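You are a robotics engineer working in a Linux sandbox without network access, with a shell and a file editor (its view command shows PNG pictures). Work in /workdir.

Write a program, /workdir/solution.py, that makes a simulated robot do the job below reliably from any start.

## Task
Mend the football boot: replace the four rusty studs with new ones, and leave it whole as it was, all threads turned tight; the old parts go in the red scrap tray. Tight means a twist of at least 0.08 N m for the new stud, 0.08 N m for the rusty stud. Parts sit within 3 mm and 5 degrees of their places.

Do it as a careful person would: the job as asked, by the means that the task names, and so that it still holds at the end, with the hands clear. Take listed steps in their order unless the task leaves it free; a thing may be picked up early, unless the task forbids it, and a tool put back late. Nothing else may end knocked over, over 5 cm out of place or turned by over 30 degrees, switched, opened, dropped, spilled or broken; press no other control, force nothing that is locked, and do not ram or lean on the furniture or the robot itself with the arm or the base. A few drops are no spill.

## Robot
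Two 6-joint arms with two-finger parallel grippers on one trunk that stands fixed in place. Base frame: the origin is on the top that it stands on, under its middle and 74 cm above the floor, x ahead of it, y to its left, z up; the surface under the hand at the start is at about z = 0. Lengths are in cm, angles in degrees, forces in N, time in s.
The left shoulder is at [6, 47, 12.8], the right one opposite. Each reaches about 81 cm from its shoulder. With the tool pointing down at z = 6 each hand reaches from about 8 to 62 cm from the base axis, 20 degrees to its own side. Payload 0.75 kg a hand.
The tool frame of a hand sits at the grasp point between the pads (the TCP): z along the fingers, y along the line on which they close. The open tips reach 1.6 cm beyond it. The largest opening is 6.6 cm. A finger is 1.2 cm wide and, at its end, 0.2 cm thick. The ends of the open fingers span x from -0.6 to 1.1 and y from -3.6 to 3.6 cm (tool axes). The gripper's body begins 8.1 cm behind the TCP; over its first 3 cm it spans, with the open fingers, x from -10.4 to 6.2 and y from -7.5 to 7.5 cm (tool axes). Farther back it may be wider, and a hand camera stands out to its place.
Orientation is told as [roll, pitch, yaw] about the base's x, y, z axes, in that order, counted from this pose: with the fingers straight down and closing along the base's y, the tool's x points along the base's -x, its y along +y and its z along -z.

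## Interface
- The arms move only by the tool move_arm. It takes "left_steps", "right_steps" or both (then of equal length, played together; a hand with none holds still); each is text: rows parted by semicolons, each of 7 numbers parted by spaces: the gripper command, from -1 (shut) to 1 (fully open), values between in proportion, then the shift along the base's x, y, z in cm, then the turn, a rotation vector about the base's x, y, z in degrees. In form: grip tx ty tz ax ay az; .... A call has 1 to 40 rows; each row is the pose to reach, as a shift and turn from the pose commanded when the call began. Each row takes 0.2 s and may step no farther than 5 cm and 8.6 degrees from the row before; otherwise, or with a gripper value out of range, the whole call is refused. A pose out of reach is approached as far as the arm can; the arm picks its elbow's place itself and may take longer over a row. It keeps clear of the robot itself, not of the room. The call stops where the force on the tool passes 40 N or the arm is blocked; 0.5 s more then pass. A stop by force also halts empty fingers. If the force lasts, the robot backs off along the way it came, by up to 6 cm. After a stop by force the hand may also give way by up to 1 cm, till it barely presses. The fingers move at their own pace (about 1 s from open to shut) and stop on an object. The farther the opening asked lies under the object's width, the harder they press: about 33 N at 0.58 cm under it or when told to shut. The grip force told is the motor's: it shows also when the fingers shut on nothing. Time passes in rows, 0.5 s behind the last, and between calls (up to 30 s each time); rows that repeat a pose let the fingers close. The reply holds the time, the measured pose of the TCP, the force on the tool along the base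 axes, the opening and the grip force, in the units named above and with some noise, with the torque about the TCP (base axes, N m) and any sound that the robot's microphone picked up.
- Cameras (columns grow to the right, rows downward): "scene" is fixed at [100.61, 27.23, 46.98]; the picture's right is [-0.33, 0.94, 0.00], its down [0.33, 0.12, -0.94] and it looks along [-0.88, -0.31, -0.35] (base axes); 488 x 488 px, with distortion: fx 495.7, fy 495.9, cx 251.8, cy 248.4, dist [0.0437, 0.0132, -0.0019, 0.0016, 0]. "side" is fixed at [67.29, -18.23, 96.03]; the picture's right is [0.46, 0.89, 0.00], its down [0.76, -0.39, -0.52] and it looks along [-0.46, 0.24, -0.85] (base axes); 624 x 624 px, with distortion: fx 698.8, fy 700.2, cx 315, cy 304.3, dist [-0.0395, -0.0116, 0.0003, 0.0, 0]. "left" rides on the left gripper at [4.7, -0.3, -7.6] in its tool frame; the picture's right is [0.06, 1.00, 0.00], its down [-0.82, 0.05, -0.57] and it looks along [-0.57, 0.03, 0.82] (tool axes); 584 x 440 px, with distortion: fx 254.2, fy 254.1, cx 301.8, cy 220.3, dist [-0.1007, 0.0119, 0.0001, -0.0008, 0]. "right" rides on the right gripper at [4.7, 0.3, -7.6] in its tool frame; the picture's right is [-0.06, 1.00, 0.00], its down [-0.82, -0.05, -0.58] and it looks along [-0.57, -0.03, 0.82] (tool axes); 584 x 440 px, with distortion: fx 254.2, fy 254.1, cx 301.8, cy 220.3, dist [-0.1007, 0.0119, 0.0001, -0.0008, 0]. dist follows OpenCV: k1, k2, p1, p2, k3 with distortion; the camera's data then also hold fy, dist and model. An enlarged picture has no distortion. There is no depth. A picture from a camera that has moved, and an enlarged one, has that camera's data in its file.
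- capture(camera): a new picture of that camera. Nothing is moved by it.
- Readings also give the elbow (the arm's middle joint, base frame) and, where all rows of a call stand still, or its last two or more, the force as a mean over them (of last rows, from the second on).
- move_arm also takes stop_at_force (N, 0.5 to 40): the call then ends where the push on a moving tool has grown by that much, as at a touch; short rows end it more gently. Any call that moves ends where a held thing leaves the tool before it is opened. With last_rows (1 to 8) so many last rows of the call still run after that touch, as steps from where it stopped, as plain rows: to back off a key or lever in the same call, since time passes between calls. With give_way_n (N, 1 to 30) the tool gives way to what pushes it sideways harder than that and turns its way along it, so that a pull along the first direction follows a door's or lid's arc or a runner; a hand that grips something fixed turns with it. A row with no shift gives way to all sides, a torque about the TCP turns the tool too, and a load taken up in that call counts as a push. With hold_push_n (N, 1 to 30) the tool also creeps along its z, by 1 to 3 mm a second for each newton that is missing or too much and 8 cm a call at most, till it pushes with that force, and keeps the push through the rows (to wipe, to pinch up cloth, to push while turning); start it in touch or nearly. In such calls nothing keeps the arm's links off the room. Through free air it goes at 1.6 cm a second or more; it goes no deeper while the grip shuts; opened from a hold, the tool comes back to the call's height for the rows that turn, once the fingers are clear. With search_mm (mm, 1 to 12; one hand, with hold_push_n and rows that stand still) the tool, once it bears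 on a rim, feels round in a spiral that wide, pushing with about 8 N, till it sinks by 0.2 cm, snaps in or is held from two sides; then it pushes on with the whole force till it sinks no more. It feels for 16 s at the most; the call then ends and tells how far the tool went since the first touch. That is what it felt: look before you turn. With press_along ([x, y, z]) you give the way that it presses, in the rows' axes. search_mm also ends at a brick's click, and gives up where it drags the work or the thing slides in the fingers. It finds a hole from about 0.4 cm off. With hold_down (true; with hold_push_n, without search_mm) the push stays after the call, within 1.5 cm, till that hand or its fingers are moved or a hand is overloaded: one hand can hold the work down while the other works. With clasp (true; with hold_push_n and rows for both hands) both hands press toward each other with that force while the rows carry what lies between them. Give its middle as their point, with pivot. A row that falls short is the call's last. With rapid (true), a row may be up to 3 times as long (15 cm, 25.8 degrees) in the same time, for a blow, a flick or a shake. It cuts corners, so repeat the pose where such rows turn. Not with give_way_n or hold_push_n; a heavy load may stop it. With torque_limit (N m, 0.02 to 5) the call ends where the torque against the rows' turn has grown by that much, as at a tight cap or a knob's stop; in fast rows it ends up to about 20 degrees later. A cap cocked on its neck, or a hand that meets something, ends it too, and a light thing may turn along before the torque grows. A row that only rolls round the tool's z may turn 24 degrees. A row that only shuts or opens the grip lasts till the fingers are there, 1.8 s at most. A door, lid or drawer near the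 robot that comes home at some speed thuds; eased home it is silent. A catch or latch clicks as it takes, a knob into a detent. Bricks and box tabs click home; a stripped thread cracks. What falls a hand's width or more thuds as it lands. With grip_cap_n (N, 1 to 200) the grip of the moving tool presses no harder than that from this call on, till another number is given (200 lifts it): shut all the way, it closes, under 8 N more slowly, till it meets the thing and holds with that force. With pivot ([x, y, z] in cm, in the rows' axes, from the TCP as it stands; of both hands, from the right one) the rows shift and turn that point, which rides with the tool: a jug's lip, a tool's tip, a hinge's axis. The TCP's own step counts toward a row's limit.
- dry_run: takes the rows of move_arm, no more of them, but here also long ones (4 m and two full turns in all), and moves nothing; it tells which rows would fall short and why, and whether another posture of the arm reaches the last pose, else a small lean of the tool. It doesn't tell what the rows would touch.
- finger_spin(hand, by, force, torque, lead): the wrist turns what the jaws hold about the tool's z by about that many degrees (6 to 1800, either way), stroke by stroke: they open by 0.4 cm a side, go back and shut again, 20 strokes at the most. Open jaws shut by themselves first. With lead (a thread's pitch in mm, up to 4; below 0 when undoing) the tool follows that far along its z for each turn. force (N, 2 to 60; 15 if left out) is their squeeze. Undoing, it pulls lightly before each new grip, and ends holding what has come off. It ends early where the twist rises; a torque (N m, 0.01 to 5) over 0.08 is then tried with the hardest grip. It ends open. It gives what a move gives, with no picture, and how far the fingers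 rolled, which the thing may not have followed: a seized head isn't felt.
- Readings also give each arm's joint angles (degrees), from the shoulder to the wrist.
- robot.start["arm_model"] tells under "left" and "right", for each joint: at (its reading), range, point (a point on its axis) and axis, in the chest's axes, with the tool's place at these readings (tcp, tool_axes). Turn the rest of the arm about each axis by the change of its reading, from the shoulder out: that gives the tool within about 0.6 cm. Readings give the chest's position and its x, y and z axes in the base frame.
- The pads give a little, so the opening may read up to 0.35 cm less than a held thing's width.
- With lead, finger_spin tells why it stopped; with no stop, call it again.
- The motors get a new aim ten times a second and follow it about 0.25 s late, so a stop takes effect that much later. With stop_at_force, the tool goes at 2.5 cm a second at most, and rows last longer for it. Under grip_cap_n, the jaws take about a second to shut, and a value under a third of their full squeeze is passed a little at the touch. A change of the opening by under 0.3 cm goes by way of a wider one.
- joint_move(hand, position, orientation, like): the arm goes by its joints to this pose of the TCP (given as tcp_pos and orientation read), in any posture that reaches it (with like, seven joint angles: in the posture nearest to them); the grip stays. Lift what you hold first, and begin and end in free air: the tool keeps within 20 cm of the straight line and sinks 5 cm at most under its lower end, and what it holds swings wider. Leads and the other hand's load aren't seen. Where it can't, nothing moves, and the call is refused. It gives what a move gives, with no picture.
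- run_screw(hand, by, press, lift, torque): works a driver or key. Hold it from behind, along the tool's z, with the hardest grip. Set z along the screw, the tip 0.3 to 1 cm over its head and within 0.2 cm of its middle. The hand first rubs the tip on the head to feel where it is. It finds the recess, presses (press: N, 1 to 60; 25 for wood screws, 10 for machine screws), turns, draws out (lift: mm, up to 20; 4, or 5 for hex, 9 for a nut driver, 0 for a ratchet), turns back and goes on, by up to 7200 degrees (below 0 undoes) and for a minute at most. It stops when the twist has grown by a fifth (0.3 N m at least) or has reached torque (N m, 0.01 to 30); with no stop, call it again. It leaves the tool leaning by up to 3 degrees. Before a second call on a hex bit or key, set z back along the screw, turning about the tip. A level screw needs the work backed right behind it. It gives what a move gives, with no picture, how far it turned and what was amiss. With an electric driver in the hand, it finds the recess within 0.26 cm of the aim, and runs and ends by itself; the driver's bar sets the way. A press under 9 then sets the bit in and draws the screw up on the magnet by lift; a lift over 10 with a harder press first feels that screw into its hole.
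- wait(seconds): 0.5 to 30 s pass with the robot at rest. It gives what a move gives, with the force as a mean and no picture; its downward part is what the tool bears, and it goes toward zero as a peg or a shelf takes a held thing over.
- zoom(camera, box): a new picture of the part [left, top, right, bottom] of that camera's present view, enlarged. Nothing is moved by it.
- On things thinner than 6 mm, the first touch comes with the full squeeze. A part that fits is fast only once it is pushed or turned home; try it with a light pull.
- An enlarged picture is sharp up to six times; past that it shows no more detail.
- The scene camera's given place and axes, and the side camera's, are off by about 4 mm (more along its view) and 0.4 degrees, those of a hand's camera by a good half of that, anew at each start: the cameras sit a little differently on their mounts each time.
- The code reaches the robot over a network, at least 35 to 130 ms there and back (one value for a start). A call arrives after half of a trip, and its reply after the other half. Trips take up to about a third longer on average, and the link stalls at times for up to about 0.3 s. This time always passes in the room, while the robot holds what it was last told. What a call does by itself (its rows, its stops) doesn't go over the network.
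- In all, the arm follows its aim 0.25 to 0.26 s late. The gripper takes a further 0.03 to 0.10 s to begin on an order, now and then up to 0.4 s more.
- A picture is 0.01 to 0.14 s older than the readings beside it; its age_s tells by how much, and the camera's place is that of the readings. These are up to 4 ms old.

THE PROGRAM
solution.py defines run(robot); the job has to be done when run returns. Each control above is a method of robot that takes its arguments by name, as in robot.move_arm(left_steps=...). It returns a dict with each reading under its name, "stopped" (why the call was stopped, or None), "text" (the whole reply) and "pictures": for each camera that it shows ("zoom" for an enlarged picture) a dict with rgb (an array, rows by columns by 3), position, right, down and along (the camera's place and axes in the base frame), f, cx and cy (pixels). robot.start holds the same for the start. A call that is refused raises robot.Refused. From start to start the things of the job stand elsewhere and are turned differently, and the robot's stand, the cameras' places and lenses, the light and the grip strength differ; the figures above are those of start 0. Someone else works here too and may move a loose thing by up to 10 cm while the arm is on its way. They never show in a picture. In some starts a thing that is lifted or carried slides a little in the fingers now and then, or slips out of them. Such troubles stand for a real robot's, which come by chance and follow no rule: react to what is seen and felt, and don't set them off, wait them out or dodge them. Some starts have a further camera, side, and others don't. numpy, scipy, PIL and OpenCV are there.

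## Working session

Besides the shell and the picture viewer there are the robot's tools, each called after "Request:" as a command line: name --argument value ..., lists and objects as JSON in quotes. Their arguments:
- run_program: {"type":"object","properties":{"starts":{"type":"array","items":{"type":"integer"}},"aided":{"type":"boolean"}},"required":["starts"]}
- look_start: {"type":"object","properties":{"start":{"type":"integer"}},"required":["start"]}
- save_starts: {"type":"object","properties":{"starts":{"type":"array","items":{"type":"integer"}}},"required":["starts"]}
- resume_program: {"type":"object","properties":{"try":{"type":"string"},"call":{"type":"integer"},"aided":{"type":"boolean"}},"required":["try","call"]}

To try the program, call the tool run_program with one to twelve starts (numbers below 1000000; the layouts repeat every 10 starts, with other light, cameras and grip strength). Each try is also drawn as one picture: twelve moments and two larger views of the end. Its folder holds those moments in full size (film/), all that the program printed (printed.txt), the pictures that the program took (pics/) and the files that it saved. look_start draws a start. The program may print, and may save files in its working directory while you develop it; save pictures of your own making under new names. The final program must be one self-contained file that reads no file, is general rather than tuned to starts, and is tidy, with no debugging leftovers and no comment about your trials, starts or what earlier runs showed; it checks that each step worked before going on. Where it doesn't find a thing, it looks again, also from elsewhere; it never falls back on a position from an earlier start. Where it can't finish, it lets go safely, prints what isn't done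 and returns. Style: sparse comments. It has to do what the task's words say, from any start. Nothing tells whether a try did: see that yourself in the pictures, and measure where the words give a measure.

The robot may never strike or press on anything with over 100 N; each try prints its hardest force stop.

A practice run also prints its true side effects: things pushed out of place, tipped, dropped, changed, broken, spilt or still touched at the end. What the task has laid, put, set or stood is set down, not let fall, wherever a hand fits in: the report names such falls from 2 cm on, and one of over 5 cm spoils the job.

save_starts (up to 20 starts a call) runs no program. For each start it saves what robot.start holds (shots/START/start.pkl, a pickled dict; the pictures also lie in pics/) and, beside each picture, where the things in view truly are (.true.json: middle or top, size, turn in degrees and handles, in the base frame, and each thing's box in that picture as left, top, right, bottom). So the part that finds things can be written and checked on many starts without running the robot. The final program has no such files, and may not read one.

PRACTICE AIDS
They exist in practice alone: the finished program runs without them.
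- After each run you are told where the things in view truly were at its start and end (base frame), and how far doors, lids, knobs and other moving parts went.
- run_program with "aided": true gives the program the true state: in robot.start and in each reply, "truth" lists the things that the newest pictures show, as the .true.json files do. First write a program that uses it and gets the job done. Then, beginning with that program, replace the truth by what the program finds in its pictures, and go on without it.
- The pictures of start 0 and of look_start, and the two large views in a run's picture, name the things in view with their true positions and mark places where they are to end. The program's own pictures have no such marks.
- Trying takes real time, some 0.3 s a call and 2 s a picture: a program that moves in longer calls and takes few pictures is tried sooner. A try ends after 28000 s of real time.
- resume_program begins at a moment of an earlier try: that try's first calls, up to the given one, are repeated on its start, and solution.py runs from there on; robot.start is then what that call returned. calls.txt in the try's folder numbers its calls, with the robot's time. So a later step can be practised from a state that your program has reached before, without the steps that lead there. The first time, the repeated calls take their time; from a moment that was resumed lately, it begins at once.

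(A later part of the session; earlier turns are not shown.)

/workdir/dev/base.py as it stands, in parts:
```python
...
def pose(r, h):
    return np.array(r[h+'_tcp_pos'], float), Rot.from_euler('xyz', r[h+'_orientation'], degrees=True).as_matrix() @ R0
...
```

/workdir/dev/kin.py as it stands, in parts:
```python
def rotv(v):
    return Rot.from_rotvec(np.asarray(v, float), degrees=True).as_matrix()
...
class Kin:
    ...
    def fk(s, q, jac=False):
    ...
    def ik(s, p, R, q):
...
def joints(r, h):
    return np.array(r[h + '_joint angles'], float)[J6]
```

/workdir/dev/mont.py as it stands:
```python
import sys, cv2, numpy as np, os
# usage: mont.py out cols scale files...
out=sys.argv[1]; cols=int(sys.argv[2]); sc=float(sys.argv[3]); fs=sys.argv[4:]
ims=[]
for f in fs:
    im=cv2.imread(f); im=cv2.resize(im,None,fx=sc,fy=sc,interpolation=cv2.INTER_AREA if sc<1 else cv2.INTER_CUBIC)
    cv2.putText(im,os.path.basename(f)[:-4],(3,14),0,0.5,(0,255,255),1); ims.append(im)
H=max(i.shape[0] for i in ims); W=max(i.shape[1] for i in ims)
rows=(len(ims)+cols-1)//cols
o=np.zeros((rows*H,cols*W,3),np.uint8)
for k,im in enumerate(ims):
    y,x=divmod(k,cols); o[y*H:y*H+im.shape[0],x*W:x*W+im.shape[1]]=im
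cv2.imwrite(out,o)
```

```bash
cd /workdir; cat > dev/a2.py <<'EOF'
exec(open('dev/base.py').read()); exec(open('dev/kin.py').read())
import sys
np.set_printoptions(precision=2,suppress=True,linewidth=200)
for run in sys.argv[1:]:
    st,am,log=pickle.load(open(f'runs/{run}/log.pkl','rb')); st['arm_model']=am
    K=Kin(st,'left'); print(run)
    qc=joints(st,'left'); last=None
    for tag,p,R,r in log:
        if r.get('pictures'): continue
        q=joints(r,'left'); pm,Rm=pose(r,'left')
        qc,e=K.ik(p,R,q); qm,_=K.ik(pm,Rm,q)
        pf,Rf=K.fk(q)
        if tag[0]=='s':
            j=int(tag[1])
            if tag!=last: print(); print(tag,end=': ')
            print('%.2f'%(qc-qm)[j],end=' ')
        else:
            if last and last[0]=='s': print()
            print(tag,'lag',qc-qm,'fkerr',pf-pm,'ikerr %.2f'%e if e>0.01 else '')
        last=tag
EOF
python3 dev/a2.py 003_start0;  python3 dev/a2.py 003_start2 | cut -c1-110 | grep -v '^j'
```

```text
003_start0
jm lag [-0.12 -0.29  0.2  -0.25 -0.44 -0.28] fkerr [0.04 0.05 0.04] 
wait lag [-0.09 -0.36  0.1  -0.19 -0.36 -0.23] fkerr [0.01 0.02 0.01] 
wait lag [-0.04 -0.46  0.1  -0.21 -0.4  -0.29] fkerr [ 0.04  0.05 -0.04] 
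wait lag [-0.02 -0.42 -0.06 -0.21 -0.28 -0.27] fkerr [ 0.02  0.06 -0.04] 
wait lag [-0.03 -0.49 -0.04 -0.15 -0.3  -0.26] fkerr [0.02 0.03 0.01] 
j0 lag [-0.   -0.83  0.05 -0.04 -0.22 -0.21] fkerr [0.03 0.03 0.04] 
j0 lag [-0.17 -0.89  0.06 -0.07  0.05 -0.09] fkerr [-0.02  0.02  0.  ] 
j0 lag [-0.03 -0.95 -0.37  0.03  0.24 -0.12] fkerr [0.02 0.04 0.02] 
j0 lag [ 0.21 -0.94 -0.38  0.03  0.24 -0.08] fkerr [-0.    0.02  0.02] 
j1 lag [ 0.13  0.08 -0.68  0.06  0.21 -0.01] fkerr [-0.03  0.01 -0.05] 
j1 lag [ 0.16 -2.21 -0.8   0.07  0.13  0.01] fkerr [ 0.02  0.04 -0.07] 
j1 lag [ 0.24 -2.69 -0.15  0.   -0.16  0.04] fkerr [-0.02  0.03 -0.09] 
j1 lag [ 0.08 -0.36 -0.3   0.04  0.08 -0.11] fkerr [0.01 0.04 0.02] 
j2 lag [ 0.07 -0.68  0.77  0.07  0.02 -0.08] fkerr [ 0.01  0.03 -0.01] 
j2 lag [ 0.1  -0.74  0.18 -0.01 -0.31 -0.1 ] fkerr [0.02 0.03 0.  ] 
j2 lag [ 0.09 -1.02  0.38  0.02 -0.64 -0.09] fkerr [-0.03  0.04  0.02] 
j2 lag [ 0.11 -1.06  0.65 -0.01 -0.45  0.01] fkerr [-0.02  0.01 -0.01] 
j3 lag [ 0.09 -1.03  0.58  0.11 -0.44 -0.02] fkerr [ 0.01  0.04 -0.05] 
j3 lag [ 0.07 -1.08  0.07  0.   -0.21 -0.03] fkerr [-0.01  0.05 -0.01] 
j3 lag [ 0.09 -1.03 -0.21 -0.35 -0.01 -0.03] fkerr [ 0.01  0.02 -0.01] 
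j3 lag [ 0.08 -1.1  -0.13  0.2  -0.11  0.03] fkerr [0.03 0.04 0.  ] 
j4 lag [ 0.05 -1.05 -0.19  0.19  0.34  0.06] fkerr [0.02 0.03 0.  ] 
j4 lag [ 0.09 -1.11  0.32  0.   -0.42 -0.  ] fkerr [ 0.01  0.04 -0.  ] 
j4 lag [ 0.08 -1.07  0.25  0.04 -0.32  0.  ] fkerr [ 0.01  0.05 -0.01] 
j4 lag [ 0.09 -1.14 -0.22  0.03  0.29  0.  ] fkerr [-0.01  0.05 -0.01] 
j5 lag [-0.   -1.08 -0.32  0.03  0.24  0.31] fkerr [-0.    0.04 -0.01] 
j5 lag [-0.04 -1.06 -0.33  0.11  0.01 -0.51] fkerr [ 0.02  0.07 -0.02] 
j5 lag [ 0.02 -1.09 -0.3  -0.18 -0.02 -0.21] fkerr [-0.03  0.04 -0.02] 
j5 lag [ 0.02 -1.06 -0.34 -0.16  0.06  0.29] fkerr [-0.02  0.03 -0.02] 

s0: 0.23 0.23 0.23 0.21 0.10 0.06 -0.25 -0.20 -0.24 -0.18 -0.14 -0.03 -0.15 -0.13 -0.10 -0.14 -0.14 0.02 
s1: -0.72 -0.54 -0.14 -0.53 -0.31 -0.03 -0.42 -0.69 -1.10 -1.36 -1.60 -1.93 -2.17 -2.43 -2.50 -2.54 -2.56 -1.05 
s2: -0.17 -0.16 -0.13 -0.47 -0.33 0.00 -0.31 -0.68 -0.70 -0.93 -1.23 -0.80 -0.84 -0.82 -0.57 -0.52 -0.31 0.09 
s3: 0.18 0.25 0.41 0.40 0.48 0.04 -0.12 -0.42 -0.21 -0.36 -0.09 -0.37 -0.10 -0.39 -0.18 0.03 -0.19 0.12 
s4: 0.24 -0.26 0.11 0.44 0.04 0.32 -0.06 -0.22 -0.53 -0.05 -0.35 -0.24 -0.43 -0.30 -0.61 -0.12 -0.42 0.77 
s5: 0.05 0.25 0.34 0.63 0.33 0.09 -0.21 -0.31 -0.30 -0.07 -0.37 -0.33 -0.22 -0.20 -0.24 -0.54 -0.24 0.46 
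m lag [ 0.39 -1.03  0.63 -0.16 -0.73  0.43] fkerr [ 0.   -0.   -0.02] 
m lag [-0.09 -2.19 -1.06  0.15  0.34 -0.04] fkerr [-0.01  0.01 -0.05] 
m lag [ 0.27 -2.27 -0.54 -0.1   0.27 -0.22] fkerr [ 0.03  0.07 -0.07] 
m lag [ 0.16 -2.18 -0.56 -0.1   0.04 -0.36] fkerr [-0.03  0.02  0.  ] 
m lag [ 0.08 -2.13 -0.48  0.09 -0.02 -0.14] fkerr [-0.06  0.03 -0.  ] 
m lag [ 0.03 -2.03 -0.41 -0.08 -0.17  0.22] fkerr [0.   0.03 0.02] 
m lag [-0.06 -2.02 -0.34 -0.05 -0.    0.11] fkerr [-0.   -0.   -0.03] 
m lag [-0.15 -0.13 -1.04  0.16  0.39 -0.15] fkerr [-0.01  0.04 -0.02] 
m lag [ 0.21 -2.46  0.09 -0.43 -0.34  0.43] fkerr [-0.02  0.04 -0.07] 
m lag [-0.1  -1.78 -0.38  0.33 -0.23 -0.06] fkerr [ 0.03  0.05 -0.04] 
m lag [ 0.1  -2.06 -0.12  0.24 -0.31 -0.47] fkerr [ 0.01  0.04 -0.  ] 
m lag [-0.27 -0.21 -0.93  0.25  0.23  0.05] fkerr [-0.02  0.02 -0.02] 
m lag [-0.27 -1.81 -0.19  0.23 -0.12 -0.34] fkerr [-0.01  0.07 -0.01] 
m lag [-0.12 -0.84 -0.05  0.2  -0.3  -0.29] fkerr [0.01 0.   0.03] 
m lag [-0.03 -0.32 -0.24 -0.02  0.16  0.18] fkerr [-0.03  0.02 -0.  ] 
m lag [-0.11 -1.87 -0.11  0.24  0.02 -0.44] fkerr [-0.03  0.03  0.04] 
m lag [ 0.43 -1.05 -0.22  0.    0.61  0.4 ] fkerr [ 0.01  0.04 -0.04] 
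m lag [-0.28 -0.12 -0.82  0.37  0.34 -0.05] fkerr [ 0.01  0.   -0.03] 
m lag [ 0.33 -1.61 -0.35 -0.26 -0.36  0.38] fkerr [-0.02  0.01  0.02] 
003_start2
wait lag [ 0.02 -0.36 -0.41 -0.14 -0.43  0.09] fkerr [-0.01  0.01  0.01] 
wait lag [ 0.02 -0.33 -0.43 -0.11 -0.29  0.1 ] fkerr [-0.01 -0.01  0.05] 
wait lag [ 0.03 -0.4  -0.32 -0.12 -0.33  0.01] fkerr [-0.02 -0.01 -0.03] 
wait lag [ 0.02 -0.42 -0.28 -0.18 -0.28 -0.01] fkerr [0.06 0.05 0.01] 

s0: 0.03 0.04 0.07 0.01 0.02 0.05 -0.27 -0.28 -0.30 -0.32 -0.20 -0.19 -0.16 -0.09 -0.16 -0.16 -0.22 0.14 
s1: -0.48 -0.19 0.17 -0.35 -0.09 -0.41 -0.78 -1.14 -1.40 -1.67 -1.99 -2.24 -2.60 -2.14 -2.40 -2.43 -2.71 -1.14
s2: -0.17 -0.03 -0.12 -0.30 -0.36 -0.32 -0.63 -0.87 -1.11 -0.54 -0.50 -0.82 -0.83 -0.91 -1.10 -0.83 -1.04 -0.7
s3: 0.19 0.02 0.17 0.47 0.09 0.19 -0.11 -0.30 -0.31 -0.19 -0.11 -0.42 -0.29 -0.50 -0.01 -0.31 -0.18 0.12 
s4: 0.35 0.54 0.54 0.72 0.77 -0.01 -0.33 0.07 -0.24 0.14 -0.08 0.27 0.06 -0.33 0.29 -0.00 0.05 0.08 
s5: 0.37 0.44 0.54 0.75 0.30 0.20 -0.10 -0.08 -0.33 -0.46 -0.21 -0.08 -0.01 -0.31 -0.32 -0.30 -0.37 0.31 
m lag [ 0.16 -0.08 -1.16 -0.04  0.52  0.34] fkerr [0.01 0.04 0.04] 
m lag [-0.06 -2.97  0.37  0.   -0.64  0.04] fkerr [0.05 0.   0.03] 
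m lag [ 0.21 -2.29 -0.81 -0.06  0.65 -0.27] fkerr [0.05 0.01 0.  ] 
m lag [ 0.12 -2.34 -0.6  -0.1   0.34 -0.2 ] fkerr [0.01 0.03 0.02] 
m lag [ 0.11 -2.2  -0.49 -0.14  0.01 -0.44] fkerr [0.02 0.03 0.03] 
m lag [ 0.04 -1.97 -0.86 -0.08  0.22  0.23] fkerr [ 0.02 -0.02  0.06] 
m lag [ 0.03 -2.04 -0.61 -0.01  0.16  0.4 ] fkerr [-0.   -0.04 -0.01] 
m lag [-0.12 -0.3  -0.64  0.14  0.16 -0.19] fkerr [0.04 0.02 0.01] 
m lag [ 0.13 -2.57  0.25 -0.38 -0.5   0.37] fkerr [ 0.01 -0.01  0.06] 
m lag [-0.13 -1.93  0.35  0.34 -0.58 -0.2 ] fkerr [-0.03 -0.02  0.  ] 
m lag [ 0.12 -2.06 -0.44  0.02 -0.   -0.38] fkerr [ 0.03 -0.01  0.02] 
m lag [-0.24 -0.27 -0.62  0.2   0.06  0.38] fkerr [0.07 0.02 0.03] 
m lag [-0.26 -2.05 -0.27 -0.12  0.27 -0.24] fkerr [0.03 0.   0.01] 
m lag [-0.15 -0.61 -0.03 -0.25 -0.28 -0.06] fkerr [0.02 0.03 0.02] 
m lag [-0.14 -0.1   0.07 -0.12 -0.06  0.11] fkerr [-0.01 -0.01 -0.01] 
m lag [-0.05 -1.85  0.12 -0.03 -0.01 -0.25] fkerr [0.01 0.   0.03] 
m lag [ 0.13 -1.41 -0.09  0.12  0.43 -0.12] fkerr [ 0.05 -0.01  0.02] 
m lag [-0.13 -0.11 -0.58  0.34  0.22 -0.06] fkerr [0.02 0.02 0.03] 
m lag [ 0.31 -1.76 -0.54 -0.27 -0.    0.16] fkerr [0.04 0.04 0.01] 
```

```bash
cd /workdir/runs/003_start0/pics; python3 /workdir/dev/mont.py /workdir/v/a.png 5 0.6 $(ls *_left.png | tail -20)
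```

```text
(no output)
```

View /workdir/v/a.png

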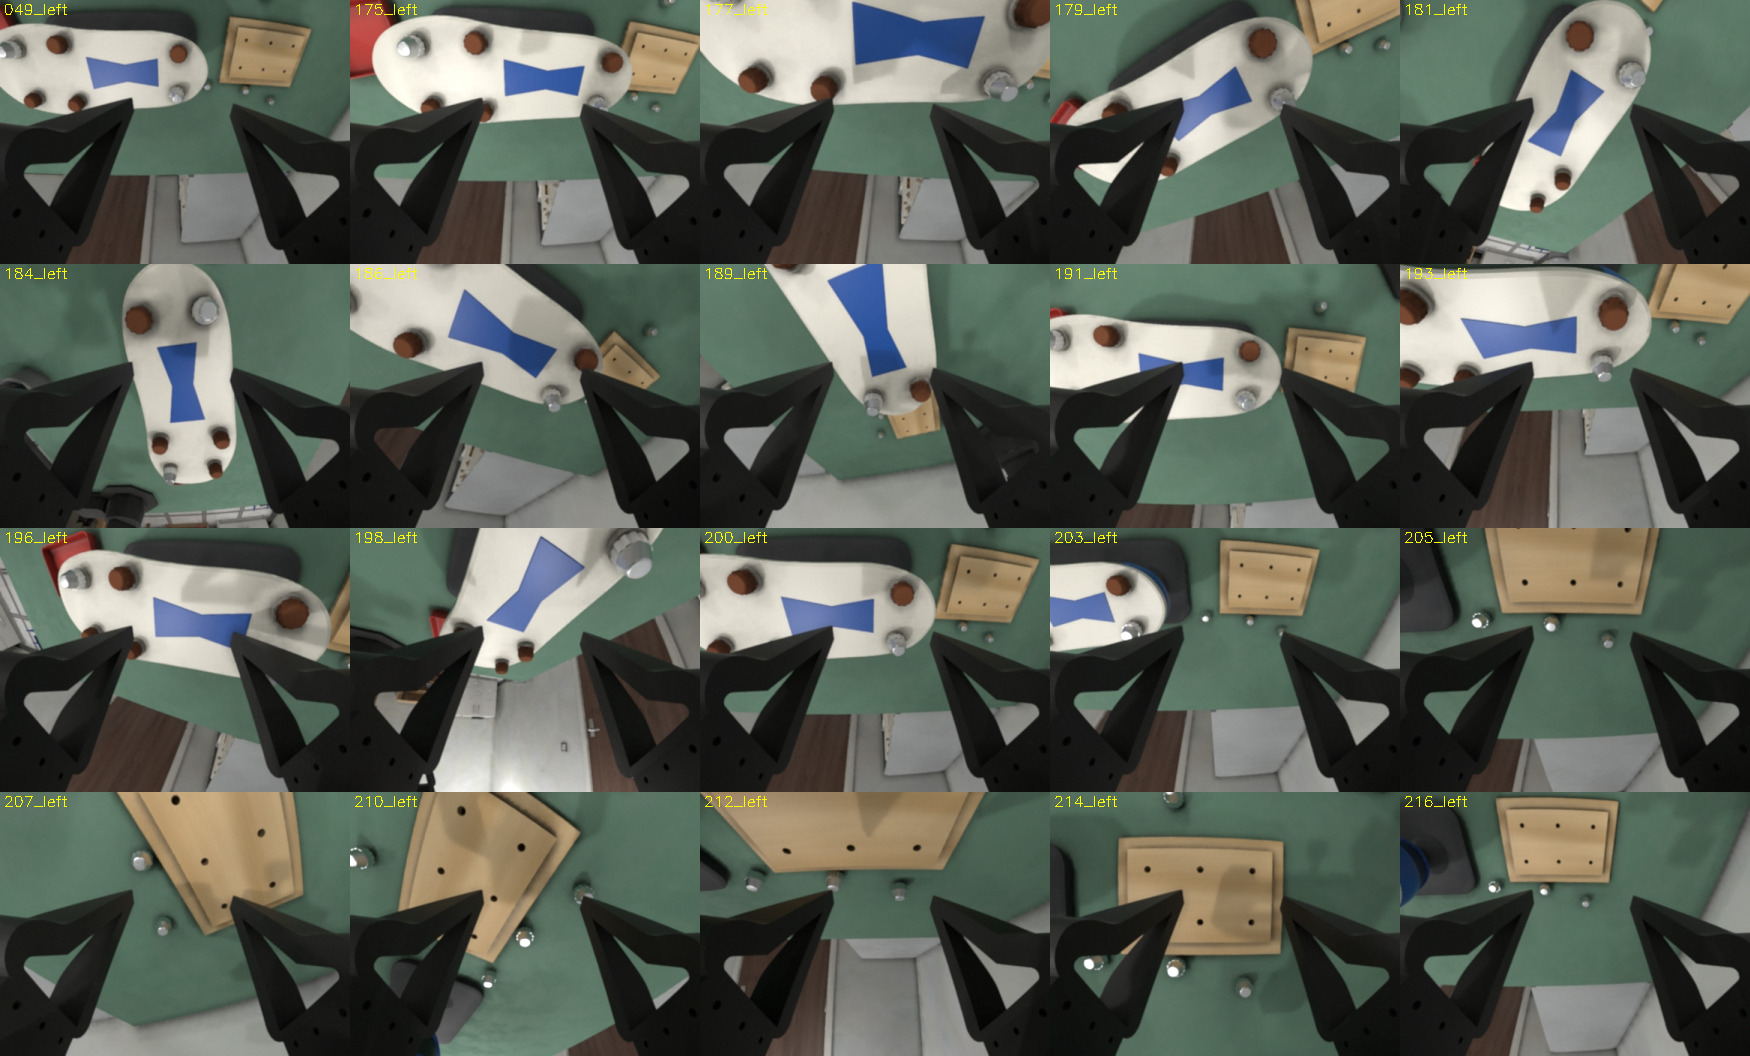

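```bash
cd /workdir; cat > dev/cam.py <<'EOF'
class Cam:
    def __init__(s, pic):
        s.rgb = pic['rgb']
        s.p = np.array(pic['position'], float)
        s.R = Rot.from_matrix(np.array([pic['right'], pic['down'], pic['along']], float).T).as_matrix()
        s.f = np.array([pic['f'], pic.get('fy', pic['f'])], float)
        s.c = np.array([pic['cx'], pic['cy']], float)
        s.k = np.array(pic.get('dist', np.zeros(5)), float)
    def warp(s, xy):
        x, y = xy[..., 0], xy[..., 1]; k1, k2, p1, p2, k3 = s.k
        r2 = np.minimum(x * x + y * y, 4.0); g = 1 + r2 * (k1 + r2 * (k2 + r2 * k3))
        return np.stack([x * g + 2 * p1 * x * y + p2 * (r2 + 2 * x * x), y * g + p1 * (r2 + 2 * y * y) + 2 * p2 * x * y], -1)
    def proj(s, P, p=None, R=None):
        d = (np.asarray(P, float) - (s.p if p is None else p)) @ (s.R if R is None else R)
        return s.warp(d[..., :2] / np.maximum(d[..., 2:], 1e-3)) * s.f + s.c
    def norm(s, uv):
        t = (np.asarray(uv, float) - s.c) / s.f; xy = t.copy()
        for _ in range(15): xy = xy + t - s.warp(xy)
        return np.concatenate([xy, np.ones_like(xy[..., :1])], -1)
    def onz(s, uv, z):
        d = s.norm(uv) @ s.R.T
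        return s.p + d * ((z - s.p[2]) / d[..., 2:])
EOF
cat > dev/ba.py <<'EOF'
for f in ['base','kin','cam']: exec(open(f'dev/{f}.py').read())
from scipy.optimize import least_squares
from scipy import ndimage as ndi
np.set_printoptions(precision=2,suppress=True,linewidth=200)
st,am,log=pickle.load(open('runs/003_start0/log.pkl','rb'))
c=Cam([r for t,p,R,r in log if r.get('pictures')][0]['pictures']['left'])
im=c.rgb.astype(float)
b=(im[...,2]-im[...,0]>35)&(im[...,2]-im[...,1]>20)
cs,_=cv2.findContours(b.astype(np.uint8),0,1); k=max(cs,key=cv2.contourArea)
ap=cv2.approxPolyDP(k,3,True)[:,0]; print(ap); print(c.onz(ap,14.4))
br=(im[...,0]>1.5*im[...,1])&(im[...,0]>40); L,n=ndi.label(br)
for i in range(1,n+1):
    yy,xx=np.nonzero(L==i)
    if len(yy)>100: print(len(yy),c.onz([xx.mean(),yy.mean()],15.2))
g=im.sum(2); d=ndi.median_filter(g,11)-g; L,n=ndi.label((d>100)&(ndi.median_filter(im[...,0]-im[...,2],11)>30))
for i in range(1,n+1):
    yy,xx=np.nonzero(L==i)
    if len(yy)>4: print(len(yy),c.onz([xx.mean(),yy.mean()],1.7))
EOF
python3 dev/ba.py
```

```text
[[148  96]
 [160 143]
 [209 133]
 [263 140]
 [261  98]
 [206 106]]
[[30.26 -0.76 14.4 ]
 [33.65 -0.61 14.4 ]
 [32.78  3.31 14.4 ]
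 [33.14  7.29 14.4 ]
 [30.2   7.19 14.4 ]
 [30.87  3.32 14.4 ]]
1014 [25.82 -8.75 15.2 ]
663 [28.62 -3.27 15.2 ]
508 [29.42  9.59 15.2 ]
414 [35.05 -9.09 15.2 ]
396 [35.49 -3.08 15.2 ]
53 [25.47 22.56  1.7 ]
26 [27.64 21.92  1.7 ]
22 [27.59 26.75  1.7 ]
18 [27.52 31.56  1.7 ]
21 [32.57 21.91  1.7 ]
21 [32.51 26.74  1.7 ]
17 [32.4  31.52  1.7 ]
6 [35.91 24.08  1.7 ]
```

```bash
cd /workdir; cat > dev/ba.py <<'EOF'
for f in ['base','kin','cam']: exec(open(f'dev/{f}.py').read())
from scipy.optimize import least_squares
from scipy import ndimage as ndi
import scipy.sparse as sp
np.set_printoptions(precision=2,suppress=True,linewidth=200)
ZS=14.35
tie=np.array([[30.35,-0.5],[33.75,-0.5],[32.95,3.5],[33.5,7.5],[30.55,7.5],[31.05,3.5]])
holes=np.array([[x,y,1.7] for x in (28.5,33.5) for y in (22.8,27.8,32.8)])
rust=np.array([[29.75,9.8,15.2],[28.8,-2.6,15.2],[35.5,-2.6,15.2],[34.9,-8.2,15.2]])
def samp(im,uv): return ndi.map_coordinates(im,[uv[...,1],uv[...,0]],order=1,mode='nearest')
def feats(c,p,R,tie,holes,W):
    im=c.rgb.astype(float); H_,W_=im.shape[:2]
    E=[];Pt=[]
    red=im[...,0]; blue=(im[...,2]-im[...,0])/(im.sum(2)+30)
    for i in range(6):
        A=np.r_[tie[i],ZS];B=np.r_[tie[(i+1)%6],ZS]
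        for t in np.linspace(.15,.85,8):
            u=c.proj(A+t*(B-A),p,R); d=c.proj(A+(t+.01)*(B-A),p,R)-u; n=np.array([-d[1],d[0]])/np.hypot(*d)
            if np.dot(c.proj(np.r_[tie.mean(0),ZS]*0+(A+t*(B-A))+np.cross([0,0,1],B-A)*0.01,p,R)-u,n)>0: n=-n
            if not(8<u[0]<W_-8 and 8<u[1]<H_-8): continue
            s=np.arange(-W-4,W+4.1,.5); uv=u+s[:,None]*n; v=samp(red,uv); bl=samp(blue,uv)
            g=np.gradient(v); best=None
            for k in np.argsort(-g)[:6]:
                if 7<=k<len(s)-7 and bl[k-7]>.09 and abs(bl[k+7])<.06 and v[k+7]>90 and g[k]>3: best=k;break
            if best is None: continue
            w=np.maximum(g[best-5:best+6],0)**2
            E.append((i,c.norm(u+n*(w@s[best-5:best+6]/w.sum()))))
    g=im.sum(2); med=cv2.medianBlur(c.rgb,21).astype(float); d=med.sum(2)-g
    L,n=ndi.label((d>0.35*med.sum(2))&(med[...,0]-med[...,2]>0.12*med[...,0])&(med[...,0]>med[...,1]))
    cs=[]
    for i,sl in enumerate(ndi.find_objects(L)):
        yy,xx=np.nonzero(L[sl]==i+1); yy=yy+sl[0].start; xx=xx+sl[1].start
        if 4<len(yy)<400 and len(yy)>.5*(np.ptp(yy)+1)*(np.ptp(xx)+1): w=d[yy,xx]; cs.append([w@xx/w.sum(),w@yy/w.sum()])
    cs=np.array(cs).reshape(-1,2)
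    for i,P in enumerate(holes):
        u=c.proj(P,p,R)
        if len(cs) and (P-p)@R[:,2]>3:
            e=np.hypot(*(cs-u).T)
            if e.min()<W*1.3: Pt.append((i,cs[e.argmin()]))
    br=(im[...,0]>1.45*im[...,1])&(im[...,0]>25); L,n=ndi.label(ndi.binary_fill_holes(br))
    for i,P in enumerate(rust):
        u=c.proj(P,p,R)
        if not(25<u[0]<W_-25 and 25<u[1]<H_-25): continue
        l=L[int(u[1]),int(u[0])]
        if l:
            yy,xx=np.nonzero(L==l); a=np.pi*(0.9*254/((P-p)@R[:,2]))**2
            if .85*a<len(yy)<1.5*a: Pt.append((6+i,np.array([xx.mean(),yy.mean()])))
    return E,Pt
V=[]
for run in ['003_start0','003_start2']:
    st,am,log=pickle.load(open(f'runs/{run}/log.pkl','rb'))
    for t,p,R,r in log:
        if r.get('pictures'):
            c=Cam(r['pictures']['left']); V.append(dict(run=run,tag=t,c=c,r=r,x=np.zeros(6)))
def cp(v,x): return v['c'].p+x[:3], rotv(x[3:])@v['c'].R
def res(v,x,tie,holes,zs):
    c=v['c']; p,R=cp(v,x); o=[]
    if v['E']:
        T=(np.c_[tie,np.full(6,zs)]-p)@R; N=np.cross(T,np.roll(T,-1,0)); N/=np.linalg.norm(N[:,:2],axis=1)[:,None]
        o.append((N[v['Ei']]*v['En']).sum(1)*254/0.4)
    if v['P']:
        PP=np.vstack([holes,rust])[v['Pi']]; o.append(((c.proj(PP,p,R)-v['Pu'])/np.where(v['Pi']<6,.3,1.5)[:,None]).ravel())
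    o.append(x/np.r_[[2]*3,[6]*3])
    return np.concatenate(o)
for it,W in enumerate([14,8,4,3]):
    for v in V:
        for rep in range(2):
            v['E'],v['P']=feats(v['c'],*cp(v,v['x']),tie,holes,W)
            v['Ei']=np.array([e[0] for e in v['E']]); v['En']=np.array([e[1] for e in v['E']])
            v['Pi']=np.array([e[0] for e in v['P']]); v['Pu']=np.array([e[1] for e in v['P']])
            v['x']=least_squares(lambda x:res(v,x,tie,holes,ZS),v['x'],loss='soft_l1').x
    if it>0:
        def f(X):
            t=X[:12].reshape(6,2); h=np.array([[31+a*X[13],27.8+b*X[14],1.7] for a in(-1,1) for b in (-1,0,1)])
            return np.concatenate([res(v,X[15+6*i:21+6*i],t,h,X[12]) for i,v in enumerate(V)])
        X=np.r_[tie.ravel(),ZS,holes[3,0]-31,holes[2,1]-27.8,np.concatenate([v['x'] for v in V])]
        ns=[len(res(v,v['x'],tie,holes,ZS)) for v in V]; S=sp.lil_matrix((sum(ns),len(X))); S[:,:15]=1; a=0
        for i,n in enumerate(ns): S[a:a+n,15+6*i:21+6*i]=1; a+=n
        X=least_squares(f,X,jac_sparsity=S,loss='soft_l1',x_scale='jac',max_nfev=40).x
        tie=X[:12].reshape(6,2); ZS=X[12]; holes=np.array([[31+a*X[13],27.8+b*X[14],1.7] for a in(-1,1) for b in (-1,0,1)])
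        for i,v in enumerate(V): v['x']=X[15+6*i:21+6*i]
        print(X[:15])
for v in V:
    e=res(v,v['x'],tie,holes,ZS); p,R=cp(v,v['x']); pm,Rm=pose(v['r'],'left')
    v['tcp']=p+R@v['c'].R.T@(pm-v['c'].p)-pm
    print(v['run'][-1],v['tag'],joints(v['r'],'left').round(0),len(v['E']),len(v['P']),'rms %.1f'%e.std(),'dcam',v['x'][:3],'rot',v['x'][3:],'dtcp',v['tcp'])
pickle.dump([{k:v[k] for k in('run','tag','x','tcp','E','P')}|{'r':{k:x for k,x in v['r'].items() if k!='pictures'},'cp':v['c'].p,'cR':v['c'].R} for v in V],open('dev/ba.pkl','wb'))
EOF
time python3 dev/ba.py
```

```text
[30.19 -0.22 33.79 -0.22 32.91  3.88 33.48  7.44 30.39  7.46 31.05  3.93 14.57  2.5   5.03]
[30.2  -0.26 33.81 -0.28 32.93  3.84 33.5   7.4  30.4   7.41 31.06  3.89 14.44  2.51  5.04]
[30.19 -0.26 33.8  -0.27 32.92  3.84 33.49  7.39 30.39  7.41 31.05  3.89 14.43  2.52  5.05]Traceback (most recent call last):
  File "/workdir/dev/ba.py", line 84, in <module>
    e=res(v,v['x'],tie,holes,ZS); p,R=cp(v,v['x']); pm,Rm=pose(v['r'],'left')
                                                          ~~~~^^^^^^^^^^^^^^^
  File "<string>", line 5, in pose
KeyError: 'left_tcp_pos'

real	0m46.337s
user	0m44.901s
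sys	0m1.565s
```

```bash
cd /workdir; python3 - <<'EOF'
s=open('dev/ba.py').read()
s=s.replace("""            c=Cam(r['pictures']['left']); V.append(dict(run=run,tag=t,c=c,r=r,x=np.zeros(6)))""","""            c=Cam(r['pictures']['left']); V.append(dict(run=run,tag=t,c=c,r=lr,x=np.zeros(6)))
        else: lr=r""")
open('dev/ba.py','w').write(s)
EOF
python3 dev/ba.py
```

```text
[30.19 -0.22 33.79 -0.22 32.91  3.88 33.48  7.44 30.39  7.46 31.05  3.93 14.57  2.5   5.03]
[30.2  -0.26 33.81 -0.28 32.93  3.84 33.5   7.4  30.4   7.41 31.06  3.89 14.44  2.51  5.04]
[30.19 -0.26 33.8  -0.27 32.92  3.84 33.49  7.39 30.39  7.41 31.05  3.89 14.43  2.52  5.05]
0 c [ 55.  21.  56.   0. 104.  55.] 48 6 rms 0.4 dcam [-0.06 -0.93 -0.47] rot [ 3.04 -1.41 -0.6 ] dtcp [ 0.13 -0.58 -0.32]
0 j0 [ 55.  21.  56.   0. 104.  55.] 48 6 rms 0.4 dcam [-0.1  -0.9  -0.48] rot [ 3.01 -1.49 -0.57] dtcp [ 0.1  -0.55 -0.33]
0 j0 [ 55.  21.  56.   0. 104.  55.] 48 6 rms 0.4 dcam [-0.07 -0.9  -0.45] rot [ 3.03 -1.4  -0.63] dtcp [ 0.12 -0.56 -0.31]
0 j1 [ 55.  23.  56.   0. 104.  55.] 48 7 rms 0.4 dcam [-0.06 -0.84 -0.46] rot [ 2.96 -1.37 -0.72] dtcp [ 0.13 -0.51 -0.31]
0 j1 [ 55.  21.  56.   0. 104.  55.] 48 6 rms 0.4 dcam [-0.04 -0.9  -0.45] rot [ 3.04 -1.37 -0.6 ] dtcp [ 0.14 -0.56 -0.31]
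0 j2 [ 55.  21.  55.   0. 104.  55.] 48 6 rms 0.4 dcam [-0.02 -0.93 -0.48] rot [ 3.03 -1.37 -0.62] dtcp [ 0.16 -0.58 -0.34]
0 j2 [ 55.  22.  55.   0. 104.  55.] 48 6 rms 0.4 dcam [-0.01 -0.88 -0.47] rot [ 2.99 -1.36 -0.63] dtcp [ 0.17 -0.54 -0.33]
0 j3 [ 55.  22.  56.   0. 104.  55.] 48 6 rms 0.4 dcam [-0.06 -0.87 -0.45] rot [ 3.02 -1.43 -0.57] dtcp [ 0.14 -0.53 -0.31]
0 j3 [ 55.  22.  56.  -0. 104.  55.] 48 6 rms 0.4 dcam [-0.03 -0.89 -0.46] rot [ 3.   -1.37 -0.65] dtcp [ 0.15 -0.55 -0.32]
0 j4 [ 55.  22.  55.   0. 104.  55.] 48 7 rms 0.4 dcam [-0.06 -0.9  -0.46] rot [ 3.   -1.35 -0.62] dtcp [ 0.12 -0.56 -0.32]
0 j4 [ 55.  22.  56.   0. 104.  55.] 48 6 rms 0.4 dcam [-0.05 -0.88 -0.47] rot [ 3.01 -1.33 -0.64] dtcp [ 0.13 -0.54 -0.34]
0 j5 [ 55.  22.  56.  -0. 104.  55.] 48 6 rms 0.4 dcam [-0.04 -0.87 -0.46] rot [ 2.98 -1.34 -0.65] dtcp [ 0.14 -0.53 -0.32]
0 j5 [ 55.  22.  56.   0. 104.  55.] 48 7 rms 0.4 dcam [-0.09 -0.87 -0.48] rot [ 2.99 -1.46 -0.59] dtcp [ 0.11 -0.52 -0.33]
0 m [ 60.  42.  25.   0. 114.  60.] 48 8 rms 0.5 dcam [-0.15 -0.46 -0.58] rot [ 2.31 -1.58 -0.23] dtcp [ 0.06 -0.18 -0.43]
0 m [56. 36. 46.  0. 92. 56.] 47 2 rms 0.6 dcam [-0.02 -0.22 -0.41] rot [ 1.61 -0.44 -0.84] dtcp [ 0.03 -0.1  -0.38]
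0 m [57. 29. 56.  0. 98. 28.] 35 3 rms 0.6 dcam [-0.08 -0.58 -0.32] rot [ 2.66 -1.45 -0.94] dtcp [ 0.09 -0.29 -0.3 ]
0 m [58. 29. 56.  0. 98. -2.] 48 0 rms 0.2 dcam [-0.15 -0.38 -0.38] rot [ 1.45 -1.81 -1.01] dtcp [ 0.03 -0.23 -0.39]
0 m [ 58.  29.  56.  -0.  98. -42.] 48 3 rms 0.7 dcam [-0.27 -0.43 -0.2 ] rot [ 1.69 -1.89 -0.82] dtcp [-0.07 -0.19 -0.35]
0 m [58. 29. 56.  0. 98. 87.] 48 5 rms 0.4 dcam [-0.06 -0.4  -0.51] rot [ 2.3  -1.41 -0.91] dtcp [ 0.17 -0.17 -0.3 ]
0 m [ 58.  29.  56.   0.  98. 127.] 44 2 rms 0.4 dcam [-0.14 -0.34 -0.52] rot [ 2.25 -1.63 -0.88] dtcp [ 0.14 -0.08 -0.29]
0 m [ 50.  33.  48.  16. 112.  55.] 35 6 rms 0.4 dcam [-0.25 -0.71 -0.48] rot [ 2.66 -1.59 -0.83] dtcp [-0.01 -0.33 -0.4 ]
0 m [ 64.  17.  76. -18.  81.  65.] 48 5 rms 0.6 dcam [ 0.13 -0.51 -0.25] rot [ 2.55 -1.34 -0.93] dtcp [ 0.27 -0.38 -0.07]
0 m [53. 16. 78. 16. 68. 50.] 44 2 rms 0.5 dcam [ 0.06 -0.36 -0.49] rot [ 2.18 -0.84 -1.35] dtcp [ 0.1  -0.19 -0.52]
0 m [58.  8. 93.  1. 47. -2.] 48 0 rms 0.2 dcam [-0.03 -0.35 -0.48] rot [ 1.45 -2.3  -1.5 ] dtcp [-0.05 -0.36 -0.48]
0 m [57. 23. 63. -0. 95. 56.] 40 8 rms 0.5 dcam [ 0.02 -0.59 -0.41] rot [ 2.67 -1.41 -0.86] dtcp [ 0.21 -0.32 -0.27]
0 m [46.  5. 84. -0. 93. 46.] 36 7 rms 1.2 dcam [ 0.1  -1.3   0.05] rot [ 4.04 -0.92 -1.05] dtcp [ 0.23 -0.85  0.18]
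0 m [ 32.   4. 108.  -0.  70.  33.] 0 4 rms 0.5 dcam [ 0.1  -0.39  0.14] rot [ 3.32 -0.16 -1.45] dtcp [ 0.14 -0.07  0.19]
0 m [ 32.   6. 112.   0.  62.  92.] 0 5 rms 0.5 dcam [-0.17 -0.08  0.03] rot [ 1.9  -1.1  -1.95] dtcp [0.12 0.09 0.22]
0 m [ 30.   6. 114.  -0.  62. -30.] 0 5 rms 0.5 dcam [0.08 0.03 0.27] rot [ 2.28 -0.59 -2.01] dtcp [0.03 0.26 0.15]
0 m [ 47. -10. 141. -48.  34.  83.] 0 3 rms 0.2 dcam [ 0.08 -0.05  0.19] rot [ 2.4  -0.37 -1.9 ] dtcp [ 0.11 -0.17  0.25]
0 m [ 25.  17. 103.  12.  88.  22.] 0 5 rms 0.3 dcam [-0.18 -0.04  0.19] rot [ 1.86 -0.84 -1.93] dtcp [-0.03  0.24  0.21]
0 m [ 32.  -6. 104.   0.  84.  32.] 0 6 rms 0.3 dcam [-0.03 -0.09  0.16] rot [ 2.34 -0.75 -1.26] dtcp [0.08 0.12 0.24]
2 c [ 55.  21.  56.   0. 104.  55.] 48 1 rms 2.4 dcam [-0.05  1.46 -2.97] rot [-5.44 -5.57 -1.46] dtcp [ 0.66  0.64 -2.49]
2 j0 [ 55.  21.  56.   0. 104.  55.] 48 1 rms 2.4 dcam [ 0.01  1.49 -2.87] rot [-5.44 -5.41 -1.61] dtcp [ 0.69  0.66 -2.4 ]
2 j0 [ 55.  21.  56.   0. 103.  55.] 48 1 rms 2.5 dcam [-0.08  1.43 -2.92] rot [-5.39 -5.59 -1.46] dtcp [ 0.63  0.61 -2.43]
2 j1 [ 55.  23.  56.   0. 104.  55.] 48 1 rms 2.6 dcam [-0.07  1.24 -2.66] rot [-5.22 -5.51 -1.69] dtcp [ 0.65  0.43 -2.22]
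2 j1 [ 55.  21.  56.   0. 104.  55.] 48 1 rms 2.4 dcam [-0.1   1.47 -2.93] rot [-5.39 -5.61 -1.38] dtcp [ 0.62  0.67 -2.45]
2 j2 [ 55.  21.  56.   0. 104.  55.] 48 1 rms 2.4 dcam [-0.04  1.43 -2.94] rot [-5.42 -5.57 -1.51] dtcp [ 0.67  0.61 -2.46]
2 j2 [ 55.  21.  56.   0. 104.  55.] 48 1 rms 2.4 dcam [-0.08  1.46 -2.9 ] rot [-5.44 -5.56 -1.49] dtcp [ 0.62  0.64 -2.41]
2 j3 [ 55.  21.  56.   0. 104.  55.] 48 1 rms 2.4 dcam [-0.08  1.44 -2.91] rot [-5.41 -5.54 -1.49] dtcp [ 0.62  0.63 -2.43]
2 j3 [ 55.  21.  56.   0. 104.  55.] 48 1 rms 2.4 dcam [-0.07  1.48 -2.94] rot [-5.4  -5.54 -1.48] dtcp [ 0.65  0.66 -2.46]
2 j4 [ 55.  21.  56.   0. 104.  55.] 48 1 rms 2.4 dcam [-0.05  1.48 -2.95] rot [-5.4  -5.51 -1.49] dtcp [ 0.66  0.66 -2.48]
2 j4 [ 55.  21.  56.   0. 103.  55.] 48 1 rms 2.4 dcam [-0.09  1.48 -2.87] rot [-5.4  -5.54 -1.47] dtcp [ 0.62  0.67 -2.38]
2 j5 [ 55.  21.  56.   0. 104.  55.] 48 1 rms 2.5 dcam [-0.12  1.42 -2.92] rot [-5.41 -5.68 -1.46] dtcp [ 0.61  0.61 -2.43]
2 j5 [ 55.  21.  56.   0. 104.  55.] 48 1 rms 2.3 dcam [-0.06  1.41 -2.89] rot [-5.4  -5.53 -1.53] dtcp [ 0.64  0.6  -2.41]
2 m [ 60.  42.  27.   0. 112.  60.] 48 5 rms 0.5 dcam [-0.25 -0.91 -0.87] rot [ 3.49 -3.96  0.29] dtcp [ 0.26 -0.44 -0.5 ]
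2 m [56. 36. 44.  0. 93. 56.] 39 1 rms 2.0 dcam [ 0.17 -2.46 -1.59] rot [12.65 -2.67  0.93] dtcp [ 0.5  -0.81 -1.26]
2 m [57. 29. 56.  0. 97. 28.] 35 2 rms 2.3 dcam [ 1.85 -3.43  0.21] rot [14.76  5.65  1.03] dtcp [ 1.07 -1.3  -0.34]
2 m [58. 29. 56.  0. 97. -2.] 48 0 rms 0.2 dcam [-0.18 -0.81 -0.42] rot [ 2.83 -4.29 -1.55] dtcp [ 0.3  -0.5  -0.39]
2 m [ 58.  29.  56.   0.  98. -42.] 48 0 rms 0.2 dcam [-0.33 -0.83 -0.14] rot [ 2.98 -4.24 -1.33] dtcp [ 0.16 -0.41 -0.39]
2 m [58. 29. 56.  0. 98. 87.] 48 5 rms 0.5 dcam [-0.06 -0.79 -0.76] rot [ 3.85 -4.07 -1.48] dtcp [ 0.54 -0.4  -0.27]
2 m [ 58.  29.  56.   0.  98. 127.] 41 2 rms 0.5 dcam [-0.16 -0.73 -0.72] rot [ 3.92 -4.41 -1.42] dtcp [ 0.51 -0.27 -0.26]
2 m [ 50.  34.  48.  16. 112.  55.] 37 2 rms 2.3 dcam [-0.03  0.51 -1.84] rot [-2.87 -2.8  -1.01] dtcp [ 0.4   0.04 -1.75]
2 m [ 64.  17.  76. -18.  81.  65.] 48 4 rms 0.6 dcam [ 0.22 -0.91 -0.24] rot [ 3.66 -4.18 -2.02] dtcp [ 0.63 -0.81  0.3 ]
2 m [53. 16. 78. 16. 68. 50.] 44 2 rms 0.5 dcam [-0.01 -0.69 -0.89] rot [ 3.63 -3.45 -2.41] dtcp [ 0.3  -0.44 -0.77]
2 m [58.  8. 93.  1. 46. -2.] 47 0 rms 0.2 dcam [-0.02 -0.78 -0.46] rot [ 2.8  -4.77 -3.11] dtcp [-0.07 -0.82 -0.44]
2 m [56. 23. 63. -0. 95. 56.] 48 6 rms 0.4 dcam [ 0.05 -1.03 -0.65] rot [ 4.25 -4.05 -1.44] dtcp [ 0.58 -0.61 -0.26]
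2 m [46.  5. 84.  0. 93. 46.] 35 1 rms 2.2 dcam [-0.09  0.08 -3.23] rot [-3.71 -6.08 -2.05] dtcp [ 0.7  -0.57 -2.72]
2 m [ 32.   3. 108.   0.  70.  32.] 0 1 rms 0.1 dcam [ 0.09 -0.3  -0.11] rot [-0.92 -0.28  0.06] dtcp [ 0.12 -0.42 -0.09]
2 m [ 32.   6. 112.   0.  62.  92.] 0 2 rms 0.3 dcam [ 0.37  1.27 -1.66] rot [-0.46 -0.86 -1.1 ] dtcp [ 0.57  1.17 -1.66]
2 m [ 30.   6. 114.   0.  62. -30.] 0 5 rms 1.2 dcam [ 0.11 -0.44  0.43] rot [ 5.23 -2.69 -4.79] dtcp [0.18 0.07 0.22]
2 m [ 47. -10. 141. -48.  35.  84.] 0 3 rms 0.3 dcam [ 0.43 -0.66  0.47] rot [ 3.84 -1.23 -5.04] dtcp [ 0.51 -1.15  0.65]
2 m [ 25.  17. 102.  12.  89.  22.] 0 5 rms 0.4 dcam [-0.16 -0.27 -0.12] rot [ 4.59 -2.11 -4.39] dtcp [ 0.22  0.4  -0.05]
2 m [ 32.  -6. 104.   0.  84.  32.] 0 0 rms 0.0 dcam [0. 0. 0.] rot [0. 0. 0.] dtcp [ 0.  0. -0.]
```

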